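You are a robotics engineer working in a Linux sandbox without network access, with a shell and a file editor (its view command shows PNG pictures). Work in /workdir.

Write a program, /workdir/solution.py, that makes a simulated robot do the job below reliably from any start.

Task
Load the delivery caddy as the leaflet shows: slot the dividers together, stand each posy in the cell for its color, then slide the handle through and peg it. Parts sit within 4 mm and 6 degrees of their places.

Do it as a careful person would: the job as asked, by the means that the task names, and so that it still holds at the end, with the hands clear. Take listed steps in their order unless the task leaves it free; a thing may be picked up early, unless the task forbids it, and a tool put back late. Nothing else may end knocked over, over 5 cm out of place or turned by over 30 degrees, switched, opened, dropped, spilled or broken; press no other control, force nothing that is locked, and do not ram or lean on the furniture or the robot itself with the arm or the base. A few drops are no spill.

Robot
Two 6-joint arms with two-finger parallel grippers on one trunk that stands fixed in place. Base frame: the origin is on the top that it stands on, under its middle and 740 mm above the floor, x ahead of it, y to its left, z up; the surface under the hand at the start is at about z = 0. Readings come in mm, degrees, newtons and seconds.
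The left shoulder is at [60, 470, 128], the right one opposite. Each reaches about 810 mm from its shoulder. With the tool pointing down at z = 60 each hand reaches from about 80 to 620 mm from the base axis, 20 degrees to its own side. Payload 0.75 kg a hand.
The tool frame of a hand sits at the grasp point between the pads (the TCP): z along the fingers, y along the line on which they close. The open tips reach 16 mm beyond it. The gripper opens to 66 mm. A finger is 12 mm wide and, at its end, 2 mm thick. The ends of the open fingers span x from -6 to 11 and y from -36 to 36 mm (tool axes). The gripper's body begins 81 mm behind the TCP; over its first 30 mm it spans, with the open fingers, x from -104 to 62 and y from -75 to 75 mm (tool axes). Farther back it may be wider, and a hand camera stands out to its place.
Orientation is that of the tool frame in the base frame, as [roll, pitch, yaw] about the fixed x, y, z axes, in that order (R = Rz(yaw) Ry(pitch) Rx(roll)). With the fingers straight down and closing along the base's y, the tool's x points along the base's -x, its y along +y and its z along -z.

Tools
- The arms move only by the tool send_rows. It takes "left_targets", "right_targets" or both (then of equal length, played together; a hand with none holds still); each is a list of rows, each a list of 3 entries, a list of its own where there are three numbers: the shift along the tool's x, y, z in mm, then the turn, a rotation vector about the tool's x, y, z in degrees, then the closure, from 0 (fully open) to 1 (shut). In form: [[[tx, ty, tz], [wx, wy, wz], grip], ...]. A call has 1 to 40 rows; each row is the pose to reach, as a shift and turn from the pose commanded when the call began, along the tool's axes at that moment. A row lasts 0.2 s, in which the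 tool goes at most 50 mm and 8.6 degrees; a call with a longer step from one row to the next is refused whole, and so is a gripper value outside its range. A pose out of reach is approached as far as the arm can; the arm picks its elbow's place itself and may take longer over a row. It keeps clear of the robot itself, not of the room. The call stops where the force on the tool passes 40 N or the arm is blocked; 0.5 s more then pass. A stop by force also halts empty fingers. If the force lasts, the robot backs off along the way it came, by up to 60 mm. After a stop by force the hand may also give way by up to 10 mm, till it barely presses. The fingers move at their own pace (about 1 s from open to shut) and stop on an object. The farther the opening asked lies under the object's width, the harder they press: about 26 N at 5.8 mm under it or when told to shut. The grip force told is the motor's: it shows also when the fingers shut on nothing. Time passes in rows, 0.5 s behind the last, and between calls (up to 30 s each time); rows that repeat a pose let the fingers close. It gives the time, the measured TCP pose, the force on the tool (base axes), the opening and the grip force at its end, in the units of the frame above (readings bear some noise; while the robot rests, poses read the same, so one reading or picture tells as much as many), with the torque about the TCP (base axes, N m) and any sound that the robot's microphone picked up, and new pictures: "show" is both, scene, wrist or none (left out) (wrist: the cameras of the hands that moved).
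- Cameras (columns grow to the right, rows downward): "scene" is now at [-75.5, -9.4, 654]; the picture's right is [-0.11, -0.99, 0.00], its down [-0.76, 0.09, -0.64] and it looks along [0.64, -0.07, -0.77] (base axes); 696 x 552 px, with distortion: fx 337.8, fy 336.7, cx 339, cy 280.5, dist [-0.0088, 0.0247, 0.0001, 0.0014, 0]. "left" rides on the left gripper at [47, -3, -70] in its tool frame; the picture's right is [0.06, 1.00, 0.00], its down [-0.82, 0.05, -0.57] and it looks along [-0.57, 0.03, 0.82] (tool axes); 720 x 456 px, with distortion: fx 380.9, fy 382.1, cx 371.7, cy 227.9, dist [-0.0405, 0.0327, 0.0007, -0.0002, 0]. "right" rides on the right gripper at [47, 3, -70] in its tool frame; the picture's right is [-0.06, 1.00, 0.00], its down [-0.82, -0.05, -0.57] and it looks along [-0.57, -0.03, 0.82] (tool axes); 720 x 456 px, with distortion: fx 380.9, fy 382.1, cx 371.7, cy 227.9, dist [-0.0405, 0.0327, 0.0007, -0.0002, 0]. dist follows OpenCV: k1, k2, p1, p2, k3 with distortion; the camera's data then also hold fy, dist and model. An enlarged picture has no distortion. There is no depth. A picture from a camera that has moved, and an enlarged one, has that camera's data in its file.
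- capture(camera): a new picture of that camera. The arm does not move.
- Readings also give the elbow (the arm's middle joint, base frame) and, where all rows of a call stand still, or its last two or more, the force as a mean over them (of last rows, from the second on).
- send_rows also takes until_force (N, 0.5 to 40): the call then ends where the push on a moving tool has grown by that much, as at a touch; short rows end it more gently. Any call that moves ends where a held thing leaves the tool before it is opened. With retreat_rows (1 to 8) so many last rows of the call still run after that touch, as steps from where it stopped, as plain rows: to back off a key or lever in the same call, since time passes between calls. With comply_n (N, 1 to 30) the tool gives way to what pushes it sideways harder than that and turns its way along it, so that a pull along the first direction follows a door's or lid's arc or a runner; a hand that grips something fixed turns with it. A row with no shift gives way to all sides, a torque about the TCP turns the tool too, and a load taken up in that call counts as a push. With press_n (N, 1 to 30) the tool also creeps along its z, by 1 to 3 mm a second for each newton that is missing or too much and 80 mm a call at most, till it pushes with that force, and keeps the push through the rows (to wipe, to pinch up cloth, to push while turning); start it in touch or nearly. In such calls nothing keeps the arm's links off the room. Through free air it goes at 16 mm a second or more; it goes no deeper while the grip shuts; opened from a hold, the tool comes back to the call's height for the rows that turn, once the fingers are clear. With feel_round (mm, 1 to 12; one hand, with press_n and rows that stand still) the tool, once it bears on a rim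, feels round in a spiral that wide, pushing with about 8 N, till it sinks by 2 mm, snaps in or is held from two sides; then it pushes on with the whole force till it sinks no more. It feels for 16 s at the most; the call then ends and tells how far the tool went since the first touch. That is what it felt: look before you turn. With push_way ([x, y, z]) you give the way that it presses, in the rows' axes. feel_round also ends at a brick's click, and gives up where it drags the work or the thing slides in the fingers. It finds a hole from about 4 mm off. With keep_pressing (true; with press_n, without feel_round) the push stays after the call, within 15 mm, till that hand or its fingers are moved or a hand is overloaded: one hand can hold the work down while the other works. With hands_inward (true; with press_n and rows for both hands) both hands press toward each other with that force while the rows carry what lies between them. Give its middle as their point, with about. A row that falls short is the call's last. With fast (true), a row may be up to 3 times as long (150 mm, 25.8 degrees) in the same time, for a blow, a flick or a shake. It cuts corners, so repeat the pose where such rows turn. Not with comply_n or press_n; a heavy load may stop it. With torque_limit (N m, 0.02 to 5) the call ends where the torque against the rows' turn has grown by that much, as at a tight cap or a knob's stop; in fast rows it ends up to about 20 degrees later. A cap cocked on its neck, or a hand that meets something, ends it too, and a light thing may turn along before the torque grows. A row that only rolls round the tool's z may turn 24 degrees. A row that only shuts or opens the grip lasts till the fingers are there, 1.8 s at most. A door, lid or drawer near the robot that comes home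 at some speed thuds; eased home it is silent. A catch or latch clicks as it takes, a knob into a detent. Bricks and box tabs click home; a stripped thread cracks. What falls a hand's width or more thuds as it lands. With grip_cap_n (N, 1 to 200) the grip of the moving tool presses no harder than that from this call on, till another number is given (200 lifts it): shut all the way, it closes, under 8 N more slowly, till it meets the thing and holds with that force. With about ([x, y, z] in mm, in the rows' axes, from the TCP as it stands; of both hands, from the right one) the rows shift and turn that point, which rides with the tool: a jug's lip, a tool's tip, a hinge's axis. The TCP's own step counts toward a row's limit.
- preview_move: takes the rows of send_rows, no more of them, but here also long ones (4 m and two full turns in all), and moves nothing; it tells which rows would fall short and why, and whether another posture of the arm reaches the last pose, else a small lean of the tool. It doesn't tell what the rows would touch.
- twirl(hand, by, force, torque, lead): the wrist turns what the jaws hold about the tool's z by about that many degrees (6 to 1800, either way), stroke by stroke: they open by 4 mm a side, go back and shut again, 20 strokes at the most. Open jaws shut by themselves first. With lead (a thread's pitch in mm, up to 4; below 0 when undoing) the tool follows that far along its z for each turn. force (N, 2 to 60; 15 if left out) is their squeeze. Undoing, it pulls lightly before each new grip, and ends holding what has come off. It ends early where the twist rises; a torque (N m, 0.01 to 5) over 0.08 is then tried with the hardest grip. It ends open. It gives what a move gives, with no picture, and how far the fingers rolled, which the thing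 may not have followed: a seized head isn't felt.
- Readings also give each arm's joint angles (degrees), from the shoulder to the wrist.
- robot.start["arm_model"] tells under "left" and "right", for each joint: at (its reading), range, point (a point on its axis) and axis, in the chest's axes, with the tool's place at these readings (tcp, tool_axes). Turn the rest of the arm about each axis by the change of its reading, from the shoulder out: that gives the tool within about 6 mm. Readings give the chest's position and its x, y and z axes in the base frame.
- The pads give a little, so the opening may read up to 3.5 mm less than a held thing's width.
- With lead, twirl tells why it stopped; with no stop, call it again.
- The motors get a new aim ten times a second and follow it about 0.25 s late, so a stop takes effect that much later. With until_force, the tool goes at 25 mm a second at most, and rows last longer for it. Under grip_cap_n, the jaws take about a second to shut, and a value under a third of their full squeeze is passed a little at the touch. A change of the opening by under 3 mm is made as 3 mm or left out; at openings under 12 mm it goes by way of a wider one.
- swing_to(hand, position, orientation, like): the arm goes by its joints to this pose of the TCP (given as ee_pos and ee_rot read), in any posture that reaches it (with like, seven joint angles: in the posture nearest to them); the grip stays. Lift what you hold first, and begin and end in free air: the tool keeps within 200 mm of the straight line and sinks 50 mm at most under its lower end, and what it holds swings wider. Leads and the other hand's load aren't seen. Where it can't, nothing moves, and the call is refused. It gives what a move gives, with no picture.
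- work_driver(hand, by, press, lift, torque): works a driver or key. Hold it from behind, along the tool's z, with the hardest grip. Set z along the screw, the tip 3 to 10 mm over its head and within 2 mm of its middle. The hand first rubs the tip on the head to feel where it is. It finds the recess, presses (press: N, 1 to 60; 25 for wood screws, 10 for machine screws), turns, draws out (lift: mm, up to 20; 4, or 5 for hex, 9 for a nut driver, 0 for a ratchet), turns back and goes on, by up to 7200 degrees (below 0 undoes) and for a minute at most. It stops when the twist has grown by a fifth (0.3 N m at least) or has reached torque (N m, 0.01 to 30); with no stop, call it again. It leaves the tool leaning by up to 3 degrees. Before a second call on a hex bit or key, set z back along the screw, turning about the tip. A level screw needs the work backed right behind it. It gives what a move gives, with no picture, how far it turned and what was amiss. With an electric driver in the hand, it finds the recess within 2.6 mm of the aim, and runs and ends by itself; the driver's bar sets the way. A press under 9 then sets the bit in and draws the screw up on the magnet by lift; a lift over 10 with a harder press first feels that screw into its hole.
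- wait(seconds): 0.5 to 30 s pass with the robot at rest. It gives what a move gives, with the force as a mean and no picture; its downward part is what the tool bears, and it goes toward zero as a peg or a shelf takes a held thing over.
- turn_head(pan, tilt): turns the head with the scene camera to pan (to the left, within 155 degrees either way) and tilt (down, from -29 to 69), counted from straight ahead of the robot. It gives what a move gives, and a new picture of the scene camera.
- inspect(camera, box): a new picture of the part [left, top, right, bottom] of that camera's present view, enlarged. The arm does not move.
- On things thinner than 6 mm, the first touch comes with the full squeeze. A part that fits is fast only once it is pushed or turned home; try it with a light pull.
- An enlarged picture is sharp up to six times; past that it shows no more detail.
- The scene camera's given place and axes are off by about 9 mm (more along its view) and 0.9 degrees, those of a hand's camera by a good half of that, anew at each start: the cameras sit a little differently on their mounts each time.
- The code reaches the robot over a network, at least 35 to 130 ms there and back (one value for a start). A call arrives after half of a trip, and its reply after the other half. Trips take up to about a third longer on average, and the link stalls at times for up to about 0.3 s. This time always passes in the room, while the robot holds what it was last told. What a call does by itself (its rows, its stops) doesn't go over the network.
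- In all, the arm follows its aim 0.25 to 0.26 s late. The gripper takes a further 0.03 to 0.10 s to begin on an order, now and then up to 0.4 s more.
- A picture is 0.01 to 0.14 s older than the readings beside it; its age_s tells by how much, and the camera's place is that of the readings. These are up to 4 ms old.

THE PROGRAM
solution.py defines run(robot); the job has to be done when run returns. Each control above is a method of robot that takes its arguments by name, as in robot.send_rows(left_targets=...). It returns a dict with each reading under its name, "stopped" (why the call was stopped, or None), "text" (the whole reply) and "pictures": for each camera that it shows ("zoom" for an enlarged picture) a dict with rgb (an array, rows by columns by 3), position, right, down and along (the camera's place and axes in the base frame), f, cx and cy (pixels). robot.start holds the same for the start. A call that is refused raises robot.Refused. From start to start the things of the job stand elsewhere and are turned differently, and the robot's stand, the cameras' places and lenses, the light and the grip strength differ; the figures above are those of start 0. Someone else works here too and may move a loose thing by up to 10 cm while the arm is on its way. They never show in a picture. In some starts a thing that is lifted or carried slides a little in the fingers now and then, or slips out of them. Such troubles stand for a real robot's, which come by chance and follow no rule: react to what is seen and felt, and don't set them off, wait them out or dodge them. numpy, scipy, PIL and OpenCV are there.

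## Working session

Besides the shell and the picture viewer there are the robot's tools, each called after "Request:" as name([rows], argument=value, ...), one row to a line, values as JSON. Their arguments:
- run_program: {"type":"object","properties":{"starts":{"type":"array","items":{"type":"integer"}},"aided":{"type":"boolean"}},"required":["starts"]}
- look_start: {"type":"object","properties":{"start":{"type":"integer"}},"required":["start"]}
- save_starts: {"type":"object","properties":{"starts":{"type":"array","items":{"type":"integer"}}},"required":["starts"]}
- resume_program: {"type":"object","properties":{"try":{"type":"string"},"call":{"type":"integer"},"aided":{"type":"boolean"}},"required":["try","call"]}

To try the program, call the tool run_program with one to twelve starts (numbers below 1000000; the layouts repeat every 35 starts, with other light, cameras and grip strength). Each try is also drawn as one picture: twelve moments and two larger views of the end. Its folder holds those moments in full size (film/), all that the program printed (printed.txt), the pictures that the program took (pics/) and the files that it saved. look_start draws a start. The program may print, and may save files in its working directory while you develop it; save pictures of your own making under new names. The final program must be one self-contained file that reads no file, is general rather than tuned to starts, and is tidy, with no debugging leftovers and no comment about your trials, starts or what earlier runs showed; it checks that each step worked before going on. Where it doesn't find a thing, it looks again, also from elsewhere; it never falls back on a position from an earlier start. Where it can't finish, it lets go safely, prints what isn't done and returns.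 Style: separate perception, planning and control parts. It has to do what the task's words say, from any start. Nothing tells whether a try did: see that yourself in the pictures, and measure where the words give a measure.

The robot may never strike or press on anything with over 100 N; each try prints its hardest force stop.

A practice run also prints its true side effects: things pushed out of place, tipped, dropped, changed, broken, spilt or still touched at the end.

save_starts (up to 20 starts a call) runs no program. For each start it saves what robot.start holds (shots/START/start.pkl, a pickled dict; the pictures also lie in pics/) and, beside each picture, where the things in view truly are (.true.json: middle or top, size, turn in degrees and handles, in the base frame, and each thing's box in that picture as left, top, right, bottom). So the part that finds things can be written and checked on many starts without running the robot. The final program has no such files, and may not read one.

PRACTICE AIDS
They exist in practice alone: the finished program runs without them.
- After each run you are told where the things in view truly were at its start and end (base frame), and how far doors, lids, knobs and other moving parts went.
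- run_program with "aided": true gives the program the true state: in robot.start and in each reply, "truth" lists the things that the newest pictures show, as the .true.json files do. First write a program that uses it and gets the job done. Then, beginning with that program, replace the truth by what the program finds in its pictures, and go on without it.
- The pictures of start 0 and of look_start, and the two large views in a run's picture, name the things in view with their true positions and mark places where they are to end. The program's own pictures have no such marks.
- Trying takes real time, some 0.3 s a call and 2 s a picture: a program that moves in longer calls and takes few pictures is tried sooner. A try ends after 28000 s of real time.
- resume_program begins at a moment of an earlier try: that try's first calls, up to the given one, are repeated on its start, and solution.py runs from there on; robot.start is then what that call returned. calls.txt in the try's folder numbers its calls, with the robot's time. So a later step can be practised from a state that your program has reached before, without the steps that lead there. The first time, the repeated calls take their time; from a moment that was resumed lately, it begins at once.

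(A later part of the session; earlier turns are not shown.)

```bash
cd /workdir/dev; cat src/h_control.py; cat inj6.py; cat w8.py; cat w7.py
```

```text
# ======================================================================================
# Control
# ======================================================================================
class Stopped(Setback):
    """The robot ended a call early."""


class Arm:
    """Drives one arm along joint paths, allowing for the friction and the sag of its joints."""

    ROW_SHIFT, ROW_TURN, ROWS = 49.0, 8.5, 40
    BEARING = 20.0              # a force, in newtons, that is more than the joints' friction

    def __init__(self, rig, hand):
        self.rig, self.hand = rig, hand
        self.command = self.read_pose()
        self.model = ArmModel(hand, inv(self.command) @ told_pose(rig.robot.start["pictures"][hand]))
        self.closure = 0.0
        self.load = np.zeros(6)         # lasting part of the command's offset, per joint
        self.wander = np.zeros(6)       # passing part
        self.held, self.hold = None, None   # the thing in the fingers and its pose in the tool's frame
        self.standoff = 0.0             # how far the hand backs away from that thing
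        self.stops = []                 # joint readings at which the arm did not get on
        self.in_step = False            # whether self.command is known to be the robot's own

    def read_pose(self):
        pose = shift(self.rig.readings[self.hand + "_ee_pos"])
        pose[:3, :3] = Rotation.from_euler("xyz", self.rig.readings[self.hand + "_ee_rot"], degrees=True).as_matrix()
        return pose

    @property
    def q(self):
        coarse = np.delete(self.rig.readings[self.hand + "_joint angles"], 2)
        fine = self.model.solve(self.read_pose())
        return 0.7 * fine + 0.3 * coarse if np.all(np.abs(fine - coarse) < 1) else coarse

    @property
    def pose(self):
        return self.model.tool(self.q)

    @property
    def opening(self):
        return self.rig.readings[self.hand + "_opening"]

    def parts(self):
        return self.model.parts(self.q, self.opening)

    def send(self, commands, **options):
        """Plays commanded poses as rows, dividing steps that are too long for one."""
        poses = []
        for before, after in zip([self.command] + list(commands), commands):
            step = twist_of(inv(before) @ after)
            n = int(max(norm(step[:3]) / self.ROW_SHIFT, norm(step[3:]) / self.ROW_TURN)) + 1
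            poses += list(between(before, after, np.arange(1, n + 1) / n))
        for first in range(0, len(poses), self.ROWS):
            part = np.array(poses[first:first + self.ROWS])
            rows = [[t[:3].tolist(), t[3:].tolist(), self.closure] for t in twist_of(inv(self.command) @ part).round(4)]
            reply = self.rig.call("send_rows", **{self.hand + "_targets": rows}, **options)
            self.command = part[-1]
            stopped = reply["stopped"] or ("out of reach" if "out of reach" in reply["text"] else None)
            if stopped:
                self.rig.call("wait", seconds=0.6)      # fingers that have lost their thing take that long to shut
                self.command, self.in_step = self.model.chain(self.q + self.model.friction(self.q)[0])[2], False
            if self.held and self.opening < 1.2:
                thing, self.held = self.held, None
                thing.pose = None
                raise Stopped(f"the {thing} slipped out of the {self.hand} hand")
            if stopped:
                self.stops.append(self.q)
                raise Stopped(f"the {self.hand} arm stopped: {stopped}")

    def resynchronise(self):
        """Gives the arm an absolute command where it is; only in free air."""
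        self.command = self.model.chain(self.q + self.model.friction(self.q)[0])[2]
        self.rig.call("swing_to", hand=self.hand, position=self.command[:3, 3].tolist(),
                      orientation=Rotation.from_matrix(self.command[:3, :3]).as_euler("xyz", degrees=True).tolist(),
                      like=list(self.rig.readings[self.hand + "_joint angles"]))
        self.in_step = True

    def follow(self, path, rest=0, learn=True):
        """Moves through joint readings, one a row. Each joint is commanded at the edge of its
        friction band on the side that it goes to; what is left over at the end is learnt."""
        start, path = self.q, np.atleast_2d(path)
        if np.isnan(path).any():
            raise Setback(f"a pose is out of the {self.hand} arm's reach")
        way = np.clip(np.diff(np.vstack([start, path]), axis=0) / 0.04, -1, 1)
        middle, half = self.model.friction(path)
        wander = np.outer(0.88 ** np.arange(1, len(path) + 1), self.wander)
        commands = list(self.model.chain(path + middle + way * half + self.load + wander)[2])
        self.wander = wander[-1]
        self.send(commands + commands[-1:] * rest)
        if learn:
            short = np.clip(path[-1] - self.q, -1.5, 1.5)
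            self.wander = self.wander + 0.7 * short
            self.load = np.clip(self.load + 0.08 * short, -0.6, 0.6)

    def travel(self, legs):
        """Goes along the legs of a route, easing into and out of each; slowly where the arm is stretched out."""
        rows = []
        for leg in legs:
            tools = self.model.tool(leg)
            steps = twist_of(inv(tools[:-1]) @ tools[1:])
            pace = np.maximum(norm(steps[:, :3], axis=1) / 38, norm(steps[:, 3:], axis=1) / 7.5) * (1.3 if self.held else 1)
            pace *= np.interp(leg[1:, 2], (35, 50), (2.5, 1))
            done = np.r_[0, np.cumsum(pace + 1e-9)]
            speed = np.convolve(np.ones(int(done[-1]) + 1), (0.25, 0.4, 0.25, 0.08, 0.02))
            rows += list(np.array([np.interp(np.cumsum(speed) / speed.sum() * done[-1], done, q) for q in leg.T]).T)
        self.follow(rows)

    def glide(self, pose, step=12.0, spin=5.0, rest=0, learn=True):
        """Moves the tool straight to the pose; slowly near the shoulder, where the arm is stiff."""
        gap = twist_of(inv(self.pose) @ pose)
        step = min(step, max(2.5, (norm(pose[:2, 3] - self.model.shoulder[:2]) / 85) ** 2))
        n = int(max(norm(gap[:3]) / step, norm(gap[3:]) / spin)) + 1
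        self.follow(self.model.joints(between(self.pose, pose, np.arange(1, n + 1) / n)), rest, learn)

    def settle(self, pose, tolerance, points, tries):
        """Corrects till the points of the tool's frame are within the tolerance of where the pose
        has them, or till the hand bears on something."""
        for _ in range(tries):
            off = np.abs(apply(self.pose, points) - apply(pose, points)).max()
            if off <= tolerance and norm(turn_of(inv(self.pose) @ pose)) < 1.2:
                return
            self.glide(pose)
            if norm(self.rig.readings[self.hand + "_wrist_force"]) > self.BEARING:
                return

    def wiggle(self, pose, way, radius):
        """Circles round the pose, across the way, so that what the hand pushes can find its opening."""
        across = np.linalg.svd([way])[2][1:]
        angles, radii = np.arange(17) * np.pi / 4, radius * np.interp(np.arange(17), (0, 5, 14, 16), (0.4, 1, 1, 0))
        offsets = radii[:, None] * np.c_[np.cos(angles), np.sin(angles)] @ across
        self.follow(self.model.joints(np.array([shift(offset) @ pose for offset in offsets])), learn=False)

    def rest(self):
        self.send([self.command])

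    def open_on_the_way(self, opening):
        self.closure = float(np.clip(1 - opening / FULL_OPENING, 0, 1))

    def set_opening(self, opening, **options):
        self.open_on_the_way(opening)
        self.send([self.command] * 2, **options)


class Rig:
    """The robot: its latest readings, its arms and its cameras."""

    def __init__(self, robot):
        self.robot, self.readings = robot, robot.start
        self.arms = {hand: Arm(self, hand) for hand in HANDS}
        self.scene_mount = np.eye(4)
        self.lenses = {name: View(p, told_pose(p)) for name, p in robot.start["pictures"].items()}

    def call(self, name, **arguments):
        try:
            reply = getattr(self.robot, name)(**arguments)
        except self.robot.Refused as refusal:
            raise Setback(f"the robot refused: {refusal}") from refusal
        if "left_ee_pos" in reply:
            self.readings = reply
            for arm in self.arms.values():
                if arm.held:
                    arm.held.pose = arm.pose @ arm.hold
        return reply

    def held(self):
        return [arm.held for arm in self.arms.values() if arm.held]

    def other(self, arm):
        return next(a for a in self.arms.values() if a is not arm)

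    def place_view(self, camera, view):
        """Gives the view its true pose and marks what the robot hides in it."""
        if camera == "scene":
            view.pose = view.told @ self.scene_mount
        else:
            model = self.arms[camera].model
            view.pose = model.tool(model.joints_of_picture(view.told)) @ model.camera
        return view

    def fixtures(self):
        return [Thing("pole", np.eye(4), shape=CAMERA_POLE)] + [arm.model.foot() for arm in self.arms.values()]

    def mask_robot(self, view):
        parts = self.fixtures()
        for arm in self.arms.values():
            for part in arm.parts():
                near = norm(part.position - view.eye) < 120
                if part.kind == "finger" and arm.held and not near:
                    view.fingers.append(part)
                elif part.kind != "hand" or not near:
                    parts.append(part)
        for part in parts:
            distance = max(norm(part.position - view.eye), 60)
            for piece in part.shape.pieces:
                view.cover(apply(part.pose, piece), (1.5 if distance < 150 else 3) * view.focal[0] / distance, view.blind)
        return view

    def lens(self, camera, q=None):
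        """A view that tells where the camera sees things now, or would with its arm at these joints."""
        lens, arm = self.lenses[camera], self.arms.get(camera)
        lens.pose = arm.model.tool(arm.q if q is None else q) @ arm.model.camera if arm else lens.told @ self.scene_mount
        return lens

    def look(self, camera, points=None, border=12.0):
        """A picture from the camera; with points, enlarged to them and a border (mm) round them."""
        lens = self.lens(camera)
        picture = None
        if points is not None and lens.depth(points).min() > 20:
            pixels, rim = lens.project(points), border * lens.focal[0] / lens.depth(points).mean()
            low, high = np.clip(pixels.min(0) - rim, 0, lens.size), np.clip(pixels.max(0) + rim, 0, lens.size)
            part = max(((high - low) / lens.size).max(), 1 / 6 if camera == "scene" else 1 / 3)
            if part < 0.85:
                low = np.clip((low + high - part * lens.size) / 2, 0, (1 - part) * lens.size)
                box = np.rint(np.r_[low, low + part * lens.size]).astype(int).tolist()
                picture = self.call("inspect", camera=camera, box=box)["pictures"]["zoom"]
        if picture is None:
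            picture = self.call("capture", camera=camera)["pictures"][camera]
        return self.mask_robot(self.place_view(camera, View(picture, None)))

    def panorama(self, columns=3, rows=2):
        """One sharp view of the whole working area, joined from enlarged pictures."""
        lens = self.lens("scene")
        area = lens.project([(x, y, z) for x, reach, z in ((-40, 380, 0), (130, 600, 0), (700, 600, 200)) for y in (reach, -reach)])
        low, high = np.clip(area.min(0), 0, lens.size), np.clip(area.max(0), 0, lens.size)
        tile = lens.size * ((high - low) / (columns, rows) / lens.size).max() * 1.06
        corners = itertools.product(np.linspace(low[0], high[0] - tile[0], columns), np.linspace(low[1], high[1] - tile[1], rows))
        pictures = [self.call("inspect", camera="scene", box=np.rint(np.r_[c, c + tile]).astype(int).tolist())["pictures"]["zoom"]
                    for c in corners]
        f = 900.0
        cx, cy = (lens.centre - low - 4) * f / lens.focal
        size = ((high - low - 8) * f / lens.focal).astype(int)
        rgb = np.zeros((*size[::-1], 3), np.uint8)
        for p in pictures:
            k = f / p["f"]
            warp = np.array([[k, 0, cx - 0.5 - k * (p["cx"] - 0.5)], [0, k, cy - 0.5 - k * (p["cy"] - 0.5)]])
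            part = cv2.warpAffine(np.asarray(p["rgb"]), warp, size, flags=cv2.INTER_CUBIC, borderMode=cv2.BORDER_REPLICATE)
            inside = cv2.warpAffine(np.ones(np.shape(p["rgb"])[:2], np.uint8), warp, size, flags=cv2.INTER_NEAREST) > 0
            shared = inside & rgb.any(2)
            gain = (rgb[shared].sum(0) + 1.0) / (part[shared].sum(0) + 1.0)
            rgb[inside] = np.clip(part[inside] * gain + 0.5, 0, 255)
        return self.mask_robot(self.place_view("scene", View({**pictures[0], "rgb": rgb, "f": f, "cx": cx, "cy": cy}, None)))

    def aim_head(self, pan, tilt):
        picture = self.call("turn_head", pan=pan, tilt=tilt)["pictures"]["scene"]
        self.lenses["scene"] = View(picture, told_pose(picture))
_I={'done':set()}
_pick5=Job.pick
def pick5(self,thing,arm,*a):
    _pick5(self,thing,arm,*a); n=len(self.placed)
    if 'rng' not in _I: _I['rng']=np.random.default_rng(int(abs(self.rig.robot.start['pictures']['scene']['rgb'].sum()))+SALT)
    r=_I['rng']
    if 'divider' in thing.kind and n not in _I['done'] and n<DROPS:
        _I['done'].add(n); rack=self.scene.kit[1]; out=np.sign(thing.pose[:3,1]@rack.pose[:3,1])
        way=r.choice([-1,-1,1]) if n==0 else r.choice([-1,1]); y=r.uniform(-10,5) if way<0 else r.uniform(-8,8); tilt=r.uniform(14,24); z=r.uniform(11.5,15)
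        print('!! INJECT topple',thing,way,np.round([y,z,tilt],1))
        P=thing.taken_from@shift(0,out*y,z)@turn(-out*way*tilt*X)
        arm.glide(shift(15*Z)@P@inv(arm.hold)); arm.glide(P@inv(arm.hold)); up=arm.command[2,:3]*45
        send=lambda rows:self.rig.robot.send_rows(**{arm.hand+'_targets':[[(f*up).tolist(),[0,0,0],c] for f,c in rows]})
        send([(0,.8)]*3+[(.3,.8),(.6,.8),(1,.8),(1,.8),(1,1),(1,1),(1,1)])
        arm.command=arm.command@shift(up); arm.rest()
Job.pick=pick5
_ns5=Job.next_step
def ns5(self):
    if len(self.placed)<UPTO: _ns5(self)
Job.next_step=ns5
def _tr5(s,r,b,searches):
    rack=s.kit[1]
    if TR['u']>1 and rack.pose is not None:
        for t in s.kit[-4:]:
            if t.carrier is None and t.pose is not None: rel=inv(rack.pose)@t.pose; print('   FALLEN',t,apply(rel,22*Z).round(0),'yaw',round(heading(rel[:,0])),'lean',round(footing(t.pose)[1]))
        print('   true',[(apply(inv(rack.pose),t['centre']).round(0).tolist(),round(t['yaw']-heading(rack.pose[:,0]))) for t in TR['t'] or [] if 'divider' in t['name']])
    pickle.dump(dict(views=list(range(TR['u']-len(searches)+1,TR['u']+1)),before=b,after=[t.pose for t in s.kit],taken=[t.taken_from for t in s.kit],carrier=[t.carrier and s.kit.index(t.carrier) for t in s.kit],seat=[t.seat for t in s.kit],truth=TR['t']),open(f"seek{TR['u']}.pkl",'wb'))
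wrap(Scene,'seek',lambda s,*a,**k:[t.pose for t in s.kit],_tr5)
def _g5(s,r,b,*a,**k):
    if _I.get('v'): say(s,'     glide')
wrap(Arm,'glide',after=_g5)
for _m in ('scoop','drag'): wrap(Job,_m,lambda *a:_I.update(v=1),lambda *a:_I.update(v=0))
SALT,DROPS,UPTO=0,1,1
from data import *
import resource
rss=lambda:resource.getrusage(0).ru_maxrss//1024
P='/workdir/runs/044_start460/pics/'
job=job_at('044_start460',72); sc=job.scene; print(rss())
class R:
    Refused=RuntimeError; queue=[95,96,97,99,100,101]
    def inspect(**k): return dict(pictures=dict(zoom=pic(P+f'{R.queue.pop(0):03d}_zoom.png')))
    def capture(camera): return dict(pictures={camera:pic(P+dict(left='093_left.png',right='094_right.png')[camera])})
job.rig.robot=R; p=pic(P+'081_scene.png'); job.rig.lenses['scene']=View(p,told_pose(p))
a=job.arms[0]; q=a.model.joints_of_picture(told_pose(pic(P+'093_left.png'))); C=a.model.chain(q)[2]; r=job.rig.readings
r['left_ee_pos']=C[:3,3]; r['left_ee_rot']=Rotation.from_matrix(C[:3,:3]).as_euler('xyz',degrees=True); r['left_joint angles']=np.insert(q,2,0); r['left_opening']=21
d=sc.kit[14]; d.taken_from=sc.kit[1].pose@d.seat
vs=[job.rig.look(h) for h in HANDS]+[job.rig.panorama()]
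D='/workdir/runs/044_start460/'
for n,v in zip((2,3,4),vs): save_view(v,D+f'view{n}.pkl')
s=sc; tr=[dict(name='delivery caddy',centre=[320,158,87],yaw=-88),dict(name='long divider',centre=[390,452,28],yaw=-5)]
pickle.dump(dict(views=[2,3,4],before=[t.pose for t in s.kit],taken=[t.taken_from for t in s.kit],carrier=[t.carrier and s.kit.index(t.carrier) for t in s.kit],seat=[t.seat for t in s.kit],truth=tr),open(D+'seek4.pkl','wb'))
from data import *
for run,call in (('043_start446',79),('043_start444',100),('043_start447',150),('043_start442',150)):
    S_,_=pickle.load(open(f'/workdir/runs/{run}/states.pkl','rb'))
    for c in S_:
        job=job_at(run,c); sc=job.scene
        ds=[t for t in sc.kit[-4:] if t.pose is not None and t.carrier is None and t not in job.rig.held() and footing(t.pose)[1]>12]
        if ds:
            d=ds[0]; t0=time.time(); P=job.planner
            print(run,c,d,'lean',round(footing(d.pose)[1]),'pick',round(P.pick_price(d),1))
            R=inv(sc.kit[1].pose)
            for pr,m in sorted([*P.scoops(d),*P.drags(d)],key=lambda o:o[0])[:3]: print('   ',round(pr,1),type(m).__name__,m.arm.hand,apply(R@d.pose@m.sweep,[(PAD_X,0,16)])[:,0].round(0).tolist(),(R@d.pose@m.grip)[:3,1:3].T.round(1).tolist())
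            print(time.time()-t0); break
```

```bash
cd /workdir/dev; sed -n 1,130p src/d_vision.py
```

```text
# ======================================================================================
# Perception: pictures, and fitting a shape's edges to them
# ======================================================================================
def told_pose(picture):
    u, _, vt = np.linalg.svd(np.array([picture["right"], picture["down"], picture["along"]]).T)
    pose = shift(picture["position"])
    pose[:3, :3] = u @ vt
    return pose


class View:
    """A picture with its lens and the true pose of its camera."""

    DIRECTIONS = 8

    def __init__(self, picture, pose):
        self.rgb, self.pose, self.told = np.asarray(picture["rgb"]), pose, told_pose(picture)
        self.size = np.array(self.rgb.shape[1::-1])
        self.focal = np.array([picture["f"], picture.get("fy", picture["f"])])
        self.centre = np.array([picture["cx"], picture["cy"]]) - 0.5
        self.dist = np.array(picture.get("dist", np.zeros(5)), float)
        self.log = cv2.GaussianBlur(np.log(self.rgb.astype(np.float32) + 12), (0, 0), 0.8)
        self.blind = np.zeros(self.rgb.shape[:2], np.uint8)     # where the robot is in the picture
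        self.fingers = []       # those that hold a thing, and hide only what is behind them
        self._distances = None

    @property
    def eye(self):
        return self.pose[:3, 3]

    def depth(self, points):
        return (points - self.eye) @ self.pose[:3, 2]

    def project(self, points):
        local = (np.asarray(points, float) - self.eye) @ self.pose[:3, :3]
        x, y = np.moveaxis(local[..., :2] / np.maximum(local[..., 2:], 2), -1, 0)
        r = np.minimum(x * x + y * y, 3)
        k1, k2, p1, p2, k3 = self.dist
        gain = 1 + r * (k1 + r * (k2 + r * k3)) + 2 * p1 * np.clip(y, -2, 2) + 2 * p2 * np.clip(x, -2, 2)
        return np.stack([x * gain + p2 * r, y * gain + p1 * r], -1) * self.focal + self.centre

    def rays(self, pixels):
        seen = (np.asarray(pixels, float).reshape(-1, 1, 2) - self.centre) / self.focal
        straight = cv2.undistortPoints(seen, np.eye(3), self.dist)[:, 0]
        return unit(np.c_[straight, np.ones(len(straight))]) @ self.pose[:3, :3].T

    def on_level(self, pixels, z):
        rays = self.rays(pixels)
        return self.eye + rays * ((z - self.eye[2]) / np.minimum(rays[:, 2:], -1e-3))

    def at(self, image, pixels):
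        u, v = np.moveaxis(np.clip(np.rint(pixels), 0, self.size - 1).astype(int), -1, 0)
        return image[v, u]

    def shows(self, points, others=()):
        """Which points are in the picture, and hidden neither by the robot nor by other things."""
        pixels = self.project(points)
        shown = (self.depth(points) > 15) & ((pixels > 3) & (pixels < self.size - 4)).all(-1)
        shown &= self.at(self.blind, pixels) == 0
        for other in [*others, *self.fingers]:
            corners = other.corners
            near = shown.copy()
            if self.depth(corners).min() > 15:
                box = self.project(corners)
                near &= ((pixels > box.min(0) - 15) & (pixels < box.max(0) + 15)).all(-1)
            if near.any():
                back = inv(other.pose)
                shown[near] = ~other.shape.hides(apply(back, points[near]), apply(back, self.eye), grown=0.4)
        return shown

    def cover(self, corners, rim, mask):
        """Marks in the mask what a convex piece hides, and a rim of pixels round it."""
        depth = self.depth(corners) - 12
        ahead = depth > 0
        if ahead.any():
            cuts = [a + (b - a) * da / (da - db) for a, da in zip(corners[ahead], depth[ahead])
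                    for b, db in zip(corners[~ahead], depth[~ahead])]
            corners = np.vstack([corners[ahead]] + cuts)
            hull = cv2.convexHull(np.clip(self.project(corners), -9000, 9000).astype(np.int32))
            cv2.fillConvexPoly(mask, hull, 1)
            cv2.polylines(mask, [hull], True, 1, max(1, int(2 * rim)))

    def edge_distances(self):
        """For each direction, how far every pixel is from an edge that faces about that way."""
        if self._distances is None:
            smooth = cv2.GaussianBlur(self.log, (0, 0), 0.8)
            gx, gy = cv2.Sobel(smooth, -1, 1, 0), cv2.Sobel(smooth, -1, 0, 1)
            edges = cv2.Canny((gx * 125).astype(np.int16), (gy * 125).astype(np.int16), 14, 26, L2gradient=True) > 0
            doubled = np.arctan2(2 * (gx * gy).sum(2), (gx * gx - gy * gy).sum(2))
            self._distances = np.array([
                cv2.distanceTransform((~(edges & (np.cos(doubled - a) > 0.75))).astype(np.uint8), cv2.DIST_L2, 3)
                for a in np.arange(self.DIRECTIONS, dtype=np.float32) * 2 * np.pi / self.DIRECTIONS])
        return self._distances

    def edge_support(self, pixels, normals, tolerance):
        """From 0 to 1: how near each pixel is to an edge with that normal."""
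        direction = np.rint(np.arctan2(normals[..., 1], normals[..., 0]) / np.pi * self.DIRECTIONS).astype(int)
        u, v = np.moveaxis(np.clip(np.rint(pixels), 0, self.size - 1).astype(int), -1, 0)
        return np.maximum(0, 1 - np.minimum(self.edge_distances()[direction % self.DIRECTIONS, v, u], 999) / tolerance)

    def nearest_edges(self, pixels, normals, span):
        """Offset along each normal to the likeliest edge within the span, and that edge's weight."""
        steps = np.arange(-span - 2, span + 3)
        profile = 0
        for aside in (-1.5, 0, 1.5):
            xy = ((pixels + aside * normals[:, ::-1] * [-1, 1])[:, None] + steps[:, None] * normals[:, None])
            profile = profile + cv2.remap(self.log, xy.astype(np.float32), None, cv2.INTER_LINEAR,
                                          borderMode=cv2.BORDER_REPLICATE) / 3
        slope = norm(profile[:, 2:] - profile[:, :-2], axis=2) / 2
        mid, steps = slope[:, 1:-1], steps[2:-2]
        peaks = (mid >= slope[:, :-2]) & (mid >= slope[:, 2:]) & (mid > 0.022)
        score = peaks * np.minimum(mid, 0.12) * np.exp(-0.5 * (steps / (0.6 * span)) ** 2)
        i, j = np.arange(len(score)), score.argmax(1)
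        a, b, c = slope[i, j], slope[i, j + 1], slope[i, j + 2]
        offset = steps[j] + np.clip(0.5 * (a - c) / np.minimum(a - 2 * b + c, -1e-9), -1, 1)
        return offset, (score[i, j] > 0) * np.minimum(b / 0.08, 1)


class Outline:
    """The edge points of a shape that a view shows, and how they move with a twist about a pivot."""

    def __init__(self, view, shape, pose, pivot, others):
        eye = apply(inv(pose), view.eye)
        points, tangents = shape.edges_from(eye)
        facing = ~shape.hides(points, eye)
        points, tangents = apply(pose, points[facing]), tangents[facing] @ pose[:3, :3].T
        shown = view.shows(points, others)
        self.view, self.share = view, shown.mean() if len(shown) else 0.0
```

```bash
cd /workdir/runs/044_start463; ls | head -20; ls pics | wc -l; grep -n "FALLEN\|true\|INJECT\|Setback" out.txt | head -30; grep -n -A14 "FALLEN" out.txt | sed -n 1,50p | cut -c1-200
```

```text
calls.txt
film
film.png
log.pkl
o001_long.jpg
o002_long.jpg
o003_long.jpg
o004_long.jpg
o005_long.jpg
o006_long.jpg
o007_long.jpg
o008_long.jpg
o009_long.jpg
o010_long.jpg
o011_long.jpg
o012_long.jpg
o013_long.jpg
o014_long.jpg
o015_long.jpg
o016_long.jpg
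1312
9:!! INJECT topple long divider 1 [ 5.8 14.9 16.5]
10:Setback: the long divider slipped out of the left hand.
13:   FALLEN long divider [ 2. 79.  2.] yaw -2 lean 89
14:   true [([5.0, 79.0, 2.0], -2), ([-71.0, 0.0, 28.0], 0), ([78.0, 0.0, 28.0], 0), ([4.0, -35.0, 28.0], 0)]
28:   FALLEN long divider [ 2. 79.  2.] yaw -2 lean 90
29:   true [([6.0, 79.0, 2.0], -2), ([-71.0, 0.0, 28.0], 0), ([78.0, 0.0, 28.0], 0), ([4.0, -35.0, 28.0], 0)]
41:   FALLEN long divider [ 2. 78.  2.] yaw -2 lean 90
42:   true [([6.0, 78.0, 2.0], -1), ([-71.0, 0.0, 28.0], 0), ([78.0, 0.0, 28.0], 0), ([4.0, -35.0, 28.0], 0)]
54:   FALLEN long divider [ 2. 78.  2.] yaw -2 lean 90
55:   true [([6.0, 78.0, 2.0], -1), ([-71.0, 0.0, 28.0], 0), ([78.0, 0.0, 28.0], 0), ([4.0, -35.0, 28.0], 0)]
67:   FALLEN long divider [ 2. 79.  2.] yaw -2 lean 90
68:   true [([5.0, 79.0, 2.0], -2), ([-71.0, 0.0, 28.0], 0), ([78.0, 0.0, 28.0], 0), ([4.0, -35.0, 28.0], 0)]
81:   FALLEN long divider [ 2. 79.  2.] yaw -2 lean 90
82:   true [([5.0, 79.0, 2.0], -2), ([-71.0, 0.0, 28.0], 0), ([78.0, 0.0, 28.0], 0), ([4.0, -35.0, 28.0], 0)]
94:   FALLEN long divider [ 2. 79.  2.] yaw -2 lean 90
95:   true [([6.0, 80.0, 2.0], -2), ([-71.0, 0.0, 28.0], 0), ([78.0, 0.0, 28.0], 0), ([4.0, -35.0, 28.0], 0)]
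107:   FALLEN long divider [ 2. 80.  2.] yaw -2 lean 90
108:   true [([6.0, 80.0, 2.0], -2), ([-71.0, 0.0, 28.0], 0), ([78.0, 0.0, 28.0], 0), ([4.0, -35.0, 28.0], 0)]
120:   FALLEN long divider [ 2. 80.  2.] yaw -2 lean 90
121:   true [([6.0, 80.0, 2.0], -2), ([-71.0, 0.0, 28.0], 0), ([78.0, 0.0, 28.0], 0), ([4.0, -35.0, 28.0], 0)]
133:   FALLEN long divider [ 2. 79.  2.] yaw -2 lean 90
134:   true [([6.0, 80.0, 2.0], -2), ([-71.0, 0.0, 28.0], 0), ([78.0, 0.0, 28.0], 0), ([4.0, -35.0, 28.0], 0)]
146:   FALLEN long divider [ 2. 79.  2.] yaw -2 lean 90
147:   true [([6.0, 79.0, 2.0], -2), ([-71.0, 0.0, 28.0], 0), ([78.0, 0.0, 28.0], 0), ([4.0, -35.0, 28.0], 0)]
148:Setback: the long divider gets no nearer to its place.
151:   FALLEN long divider [ 2. 79.  2.] yaw -2 lean 90
152:   true [([6.0, 79.0, 2.0], -2), ([-71.0, 0.0, 28.0], 0), ([78.0, 0.0, 28.0], 0), ([4.0, -35.0, 28.0], 0)]
154:   FALLEN long divider [ 2. 78.  1.] yaw -2 lean 89
155:   true [([6.0, 78.0, 1.0], -2), ([-71.0, -0.0, 27.0], 0), ([78.0, -1.0, 27.0], 0), ([4.0, -36.0, 27.0], 0)]
168:   FALLEN long divider [ 2. 77.  1.] yaw -2 lean 90
13:   FALLEN long divider [ 2. 79.  2.] yaw -2 lean 89
14-   true [([5.0, 79.0, 2.0], -2), ([-71.0, 0.0, 28.0], 0), ([78.0, 0.0, 28.0], 0), ([4.0, -35.0, 28.0], 0)]
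15-== the long divider t 157.3 real 255 call 83
16-  plan long divider [406. 349.   2.] 7.4 Drag left  (1.1s) call 83
17-   find long divider q0.75 n582 d [-0.3 -0.2 -0.   0.6 -0.1 -0. ]  o 3
18-   find long divider q0.78 n361 d [ 1.  -0.1 -0.   0.1  0.1 -0.2]  o 4
19-     glide 191.4 left [418.6 398.6  44.4] F [2.1, 0.1, 1.8] o 21.1 0.1  
20-     glide 192.6 left [414.3 379.4  24.4] F [1.3, 0.5, 2.3] o 21.1 0.0  
21-     glide 193.3 left [412.8 378.   24.1] F [6.7, 0.6, -1.9] o 21.1 0.1  
22-     glide 194.5 left [414.1 377.2  22.2] F [-8.7, 4.1, 17.8] o 21.4 1.6  
23-     glide 195.7 left [417.  378.6  22.4] F [-9.6, -4.0, 16.6] o 21.4 0.7  
24-     glide 197.4 left [420.2 397.9  18.8] F [-5.1, -2.5, 11.1] o 21.1 0.2  
25-     glide 200.0 left [427.9 433.6  61.4] F [-1.2, 0.8, -3.6] o 21.1 0.1  
26-   RECOVER False call 95
27-   update 7 lost [] moved [('long divider', [406.0, 349.0, 2.0])]
28:   FALLEN long divider [ 2. 79.  2.] yaw -2 lean 90
29-   true [([6.0, 79.0, 2.0], -2), ([-71.0, 0.0, 28.0], 0), ([78.0, 0.0, 28.0], 0), ([4.0, -35.0, 28.0], 0)]
30-  plan long divider [406. 349.   2.] 7.4 Drag left  (0.1s) call 103
31-   find long divider q0.77 n595 d [ 0.4 -0.1 -0.   0.  -0.  -0. ]  o 5
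32-   find long divider q0.79 n358 d [ 0.2  1.   0.6  0.3 -0.  -0. ]  o 6
33-     glide 228.3 left [418.4 399.4  44.5] F [1.0, 0.3, 1.7] o 21.1 0.0  
34-     glide 229.5 left [412.6 379.1  23.8] F [1.4, 0.6, 2.6] o 21.1 0.1  
35-     glide 230.6 left [413.7 378.5  22. ] F [-9.5, 1.9, 16.2] o 21.4 1.5  
36-     glide 231.8 left [415.6 381.9  22.3] F [-9.0, -4.1, 14.4] o 21.4 0.9  
37-     glide 233.7 left [418.8 398.3  18.6] F [-5.8, -4.0, 8.2] o 21.1 0.3  
38-     glide 236.3 left [426.5 433.4  60.8] F [-1.2, -0.1, -3.5] o 21.1 0.0  
39-   RECOVER False call 114
40-   update 10 lost [] moved [('long divider', [405.0, 348.0, 2.0])]
41:   FALLEN long divider [ 2. 78.  2.] yaw -2 lean 90
42-   true [([6.0, 78.0, 2.0], -1), ([-71.0, 0.0, 28.0], 0), ([78.0, 0.0, 28.0], 0), ([4.0, -35.0, 28.0], 0)]
43-  plan long divider [405. 348.   2.] 7.3 Drag left  (0.1s) call 122
44-   find long divider q0.77 n580 d [ 0.2 -0.2  0.1 -0.   0.  -0. ]  o 7
45-   find long divider q0.80 n361 d [ 0.2  1.1  0.7  0.3 -0.  -0.1]  o 8
46-     glide 264.1 left [416.8 400.   44.4] F [1.0, 0.2, 2.8] o 21.1 0.1  
47-     glide 265.2 left [412.5 379.1  25.7] F [2.4, 0.5, 2.5] o 21.1 0.0  
48-     glide 266.4 left [413.7 378.   22.1] F [-1.4, 3.8, 18.1] o 21.8 1.6  
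49-     glide 267.5 left [414.1 379.1  22.3] F [-5.9, -5.8, 15.4] o 21.1 0.0  
50-     glide 269.3 left [417.5 397.8  18.7] F [-4.5, -2.0, 9.2] o 21.1 0.0  
51-     glide 271.8 left [424.4 433.3  60.2] F [-0.7, -0.9, -3.5] o 21.1 0.1  
52-   RECOVER False call 133
53-   update 13 lost [] moved [('long divider', [406.0, 348.0, 2.0])]
54:   FALLEN long divider [ 2. 78.  2.] yaw -2 lean 90
55-   true [([6.0, 78.0, 2.0], -1), ([-71.0, 0.0, 28.0], 0), ([78.0, 0.0, 28.0], 0), ([4.0, -35.0, 28.0], 0)]
56-  plan long divider [406. 348.   2.] 7.4 Drag left  (0.1s) call 141
57-   find long divider q0.77 n586 d [ 0.8 -0.2 -0.1  0.   0.   0. ]  o 9
58-   find long divider q0.82 n376 d [-0.7  1.4  0.8  0.3 -0.  -0. ]  o 10
59-     glide 299.4 left [417.7 398.8  43.6] F [1.3, 0.8, 2.3] o 21.1 0.1  
60-     glide 300.6 left [411.6 378.8  25.6] F [1.5, 0.9, 2.3] o 21.1 0.0  
61-     glide 301.7 left [413.2 378.9  22.1] F [-4.4, 2.0, 17.5] o 21.8 1.9  
62-     glide 302.9 left [414.2 379.5  22.2] F [-7.9, -4.3, 14.1] o 21.4 0.9  
```

```bash
cd /workdir/dev; cat trace.py | cut -c1-260; cat data.py | cut -c1-240; cat src/f_detect.py | sed -n 1,35p
```

```text
LOG=[]; TRUTHS=[]
def wrap(cls,name,before=None,after=None):
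    f=getattr(cls,name)
    def g(self,*a,**k):
        b=before(self,*a,**k) if before else None
        r=f(self,*a,**k)
        if after: after(self,r,b,*a,**k)
        return r
    setattr(cls,name,g)
TR={'t':None,'calls':0,'pics':0}
def _call(self,r,b,name,**k):
    TR['calls']+=1; TR['pics']+=len(r.get('pictures') or {})
    if r.get('truth'): TR['t']=r['truth']; TRUTHS.append((TR['calls'],r.get('time_s'),r['truth'],[self.readings[h+'_ee_pos'] for h in HANDS]))
    if r.get('stopped') or 'out of reach' in r.get('text',''): print('   TEXT',r['text'][:400].replace('\n',' | '))
    if r.get('stopped') or r.get('sound') or 'sound' in r.get('text','') : print('   !! call',TR['calls'],name,r.get('stopped'),'|',[l for l in r['text'].split('\n') if 'sound' in l or 'heard' in l])
wrap(Rig,'call',after=_call)
def true_of(thing): return ''
_find=Scene.find
FITS=[]; _locate=locate
def locate(*a,**k): FITS.append(_locate(*a,**k)); return FITS[-1]
def find(self,views,thing,spread,pivot=None,*a,**k):
    t0=time.time(); P=thing.pose
    FITS.clear()
    if not _find(self,views,thing,spread,pivot,*a,**k):
        if k.get('tries')!=[(1,0)]: print('   NOT FOUND',thing,[(round(float(f.quality),2),f.count) for f in FITS],'call',TR['calls'],'o',overlay(views,thing.shape,P,self.others(thing),'lost'),true_of(thing))
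        return False
    f=next(f for f in FITS if f.pose is thing.pose)
    if thing.kind=='caddy': TR['cq']=min(TR.get('cq',(1,0)),(round(float(f.quality),2),f.count))
    pv=shift(P[:3,3]) if pivot is None else pivot; d=twist_of(inv(pv)@f.pose@inv(P)@pv)
    if thing.kind!='caddy' or norm(d)>1:
        print(f'   find {thing} q{f.quality:.2f} n{f.count} d',d.round(1),true_of(Thing(thing.kind,f.pose)),'o',overlay(views,thing.shape,f.pose,self.others(thing),thing.kind[:4]))
    return True
Scene.find=find
def _plan(self,r,t0,thing,ways,*a):
    m=r[1]; print(f'  plan {thing} {thing.position.round(0)} {r[0]:.1f}',type(m).__name__,m and m.arm.hand,f'lean {angle_between(m.grip[:3,2],-Z):.0f} at {m.grip[0,3]:.0f}' if isinstance(m,Pick) else '',f'({time.time()-t0:.1f}s) call',TR['calls'])
wrap(Planner,'next_move',lambda *a:time.time(),_plan)
wrap(Arm,'set_opening',after=lambda s,r,b,o,**k:o==0 and say(s,'   grip'))
def _fb(self,path,*a,**k): return self.q,self.load.copy(),self.wander.copy()
wrap(Arm,'follow',_fb,lambda s,r,b,path,rest=0,learn=True:LOG.append((s.hand,*b,np.array(path),s.q,learn,str(s.held))))
def note(self,r,b,arm,stage,way):
    r=self.rig.readings; h=arm.hand
    print('   stage',twist_of(inv(self.scene.caddy.pose@stage.pose)@arm.held.pose).round(1),'F',r[h+'_wrist_force'],'o',r[h+'_opening'])
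wrap(Job,'advance',after=note)
wrap(Arm,'wiggle',lambda s,p,w,r:print('   WIGGLE',s.held,r,'lag',round((p-s.pose)[:3,3]@w,1),'call',TR['calls']))
wrap(Job,'place',lambda s,st:print('==',st.name,'t',s.rig.readings['time_s'],'real',round(time.time()-TR['t0']),'call',TR['calls']))
wrap(Job,'recover',lambda s,thoroughly:print('   RECOVER',thoroughly,'call',TR['calls']))
wrap(Scene,'check_seat',after=lambda s,r,b,v,t,st:print('   seat',st.name,r,(inv(st.seat)@t.seat)[:3,3].round(1),'mid',(apply(inv(st.seat)@t.seat,(t.shape.low+t.shape.high)/2)-(t.shape.low+t.shape.high)/2).round(1),'tilt',round(angle_between(t.seat[:3,2],Z),1)
wrap(Calibration,'add',after=lambda s,r,b,*a:len(s.sightings)==7 and print('calib',s.model.errors.round(1),norm(s.misfits(),axis=1).round(1)))
def _upd(s,r,b,searches):
    for view in [x.view for x in searches]: TR['u']=TR.get('u',0)+1; TR['u']<40 and save_view(view,'pano.pkl' if TR['u']==1 else f"view{TR['u']}.pkl",truth=TR['t'])
    print('   update',TR['u'],'lost',[str(t) for t in s.kit if t.pose is None],'moved',[(str(t),t.position.round(0).tolist()) for t,p in zip(s.kit,b) if TR['u']>1 and t.pose is not None and (p is None or norm(p[:3,3]-t.position)>6)])
wrap(Scene,'seek',lambda s,*a,**k:[t.pose for t in s.kit],_upd)
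def _state(s,*a):
    d=dict(kit=[(t.pose,t.seat,t.carrier and s.scene.kit.index(t.carrier)) for t in s.scene.kit],placed={k:s.scene.kit.index(t) for k,t in s.placed.items()},mount=s.rig.scene_mount,
      arms=[dict(errors=a.model.errors,cam=a.model.nominal_camera,held=a.held and s.scene.kit.index(a.held),**{k:getattr(a,k) for k in 'command closure load wander hold in_step'.split()}) for a in s.arms])
    STATES[TR['calls']]=d; pickle.dump((STATES,s.scene.clutter.field.astype(np.float16)),open('states.pkl','wb'))
STATES={}
_init=Job.__init__
def init(s,robot): _init(s,robot); TR['job']=s
Job.__init__=init
wrap(Planner,'next_move',lambda *a:TR.get('live') and _state(TR['job']))
wrap(Job,'recover',lambda s,thoroughly:_state(s))
def restore(job,folder,call):
    S,field=pickle.load(open(f'/workdir/runs/{folder}/states.pkl','rb')); d=S[call]; sc=job.scene
    for t,(p,s,c) in zip(sc.kit,d['kit']): t.pose,t.seat,t.carrier=p,s,None if c is None else sc.kit[c]
    job.placed={k:sc.kit[i] for k,i in d['placed'].items()}; job.rig.scene_mount=d['mount']; sc.clutter.field=field.astype(float); sc.surveyed=True
    for a,e in zip(job.arms,d['arms']):
        e=dict(e); a.model.nominal_camera=e.pop('cam'); a.model.set_errors(e.pop('errors')); h=e.pop('held'); a.held=None if h is None else sc.kit[h]; a.__dict__.update(e)
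_run=run
def run(robot):
    out=sys.stdout; sys.stdout=open('out.txt','w',buffering=1); TR['t0']=time.time(); TR['live']=1
    try: _run(robot)
    except Exception: traceback.print_exc(file=sys.stdout)
    pickle.dump(LOG,open('log.pkl','wb')); pickle.dump(TRUTHS,open('truths.pkl','wb')); print('done',TR['calls'],TR['pics'],round(time.time()-TR['t0']),TR.get('cq'))
    sys.stdout=out; L=open('out.txt').read().split('\n'); print(sum('Setback:' in l for l in L),'setbacks;',L[-3][:100],L[-2])
def truth_things(tr):
    cols=iter(FRONT_ROW+BACK_ROW)
    T=[Thing(KIND[t['name']],truth_pose(t),next(cols) if t['name']=='table posy' else None) for t in tr]
    return T+[Thing('rack',T[1].pose@shift(0,-36,-6))]
import sys
from soldbg import *
import glob,json,os
def things_of(tr):
    cols=iter(FRONT_ROW+BACK_ROW)
    T=[Thing(KIND[t['name']],truth_pose(t),next(cols) if t['name']=='table posy' else None) for t in tr]
    return T+[Thing('rack',T[1].pose@shift(0,-36,-6))]
from PIL import Image
def pic(f):
    d=json.load(open(f.replace('.png','.json'))); d['rgb']=np.array(Image.open(f).convert('RGB')); return d
def job_at(run,call=None):
    S,field=pickle.load(open(f'/workdir/runs/{run}/states.pkl','rb')); d=S[min(S) if call is None else max(k for k in S if k<=call)]
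    class R: start=pickle.load(open(f'/workdir/shots/{int(run.split("start")[1])%35}/start.pkl','rb'))
    job=Job(R); sc=job.scene
    for t,(p,s,c) in zip(sc.kit,d['kit']): t.pose,t.seat,t.carrier=p,s,None if c is None else sc.kit[c]
    job.placed={k:sc.kit[i] for k,i in d['placed'].items()}; job.rig.scene_mount=d['mount']; sc.clutter.field=field.astype(float); sc.surveyed=True
    for a,e in zip(job.arms,d['arms']):
        e=dict(e); a.model.nominal_camera=e.pop('cam'); a.model.set_errors(e.pop('errors')); h=e.pop('held'); a.held=None if h is None else sc.kit[h]; a.__dict__.update(e)
        r=job.rig.readings; r[a.hand+'_ee_pos']=a.command[:3,3]; r[a.hand+'_ee_rot']=Rotation.from_matrix(a.command[:3,:3]).as_euler('xyz',degrees=True); r[a.hand+'_joint angles']=np.insert(a.model.solve(a.command),2,0)
    return job
def panos(pat='*'):
    for f in sorted(glob.glob(f'/workdir/runs/{pat}/pano.pkl')):
        v,d=load_view(f); n=int(f.split('start')[1].split('/')[0])
        tr=json.load(open(f'/workdir/shots/{n%35}/pics/000_scene.true.json'))['things']
        yield n,v,things_of(tr)
def shots(ns=range(35)):
    for n in ns:
        s=pickle.load(open(f'/workdir/shots/{n}/start.pkl','rb'))
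        class R: start=s
        rig=Rig(R); v=rig.mask_robot(rig.place_view('scene',View(s['pictures']['scene'],None)))
        yield n,v,things_of(json.load(open(f'/workdir/shots/{n}/pics/000_scene.true.json'))['things'])


# ======================================================================================
# Perception: the table, and what stands on it
# ======================================================================================
TONES = np.array([[1 / 3, 1 / 3, 1 / 3], [1, -1, 0], [0, 1, -1]], np.float32).T


def tints(view):
    """Brightness, red over green and green over blue (logarithms) against the bare table's, which
    changes smoothly from place to place with the light; and that change from its usual look."""
    tones = view.log @ TONES
    size = view.size * 640 // view.size[0]
    small = cv2.GaussianBlur(cv2.resize(tones, size, interpolation=cv2.INTER_AREA), (0, 0), 1.0)
    pixels = (np.stack(np.meshgrid(*map(np.arange, size)), -1) + 0.5) * view.size / size - 0.5
    x, y = np.clip((view.on_level(pixels, 0)[:, :2] - (330, 0)) / (400, 700), -1, 1).T
    change = norm(np.hypot(cv2.Sobel(small, -1, 1, 0), cv2.Sobel(small, -1, 0, 1)) / (0.36, 0.09, 0.11), axis=2)
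    smooth = (change < 1) & (np.maximum(abs(x), abs(y)) < 1).reshape(change.shape) & (view.at(view.blind, pixels) == 0)
    smooth = cv2.morphologyEx(smooth.astype(np.uint8), cv2.MORPH_OPEN, np.ones((3, 3)))
    _, labels, stats, _ = cv2.connectedComponentsWithStats(smooth, connectivity=4)
    if len(stats) < 2:
        return 0 * tones, 0 * tones
    terms, sample = np.polynomial.legendre.legvander2d(x, y, (2, 4)), np.flatnonzero(smooth)[::5]
    a, b = terms[sample], small.reshape(-1, 3)[sample]
    weight = 1.0 * (labels.ravel()[sample] == 1 + stats[1:, 4].argmax())
    stiffness = np.diag([0] + [0.001] * 4 + [0.004] * 10)
    for slack in (2, 1.5, 1, 1, 1):
        table = np.linalg.solve(a.T @ (a * weight[:, None]) + stiffness * weight.sum(), a.T @ (b * weight[:, None]))
        weight = 1 / (1 + (((b - a @ table) / (0.2, 0.03, 0.04) / slack) ** 2).sum(1)) ** 2
    local = cv2.resize((terms @ table).reshape(small.shape).astype(np.float32), view.size)
    return tones - local, local - np.median(b[weight >= 0.3 * weight.max()], axis=0)


class Clutter:
    """The room that things other than the kit may take up: as much as their outlines allow."""
```

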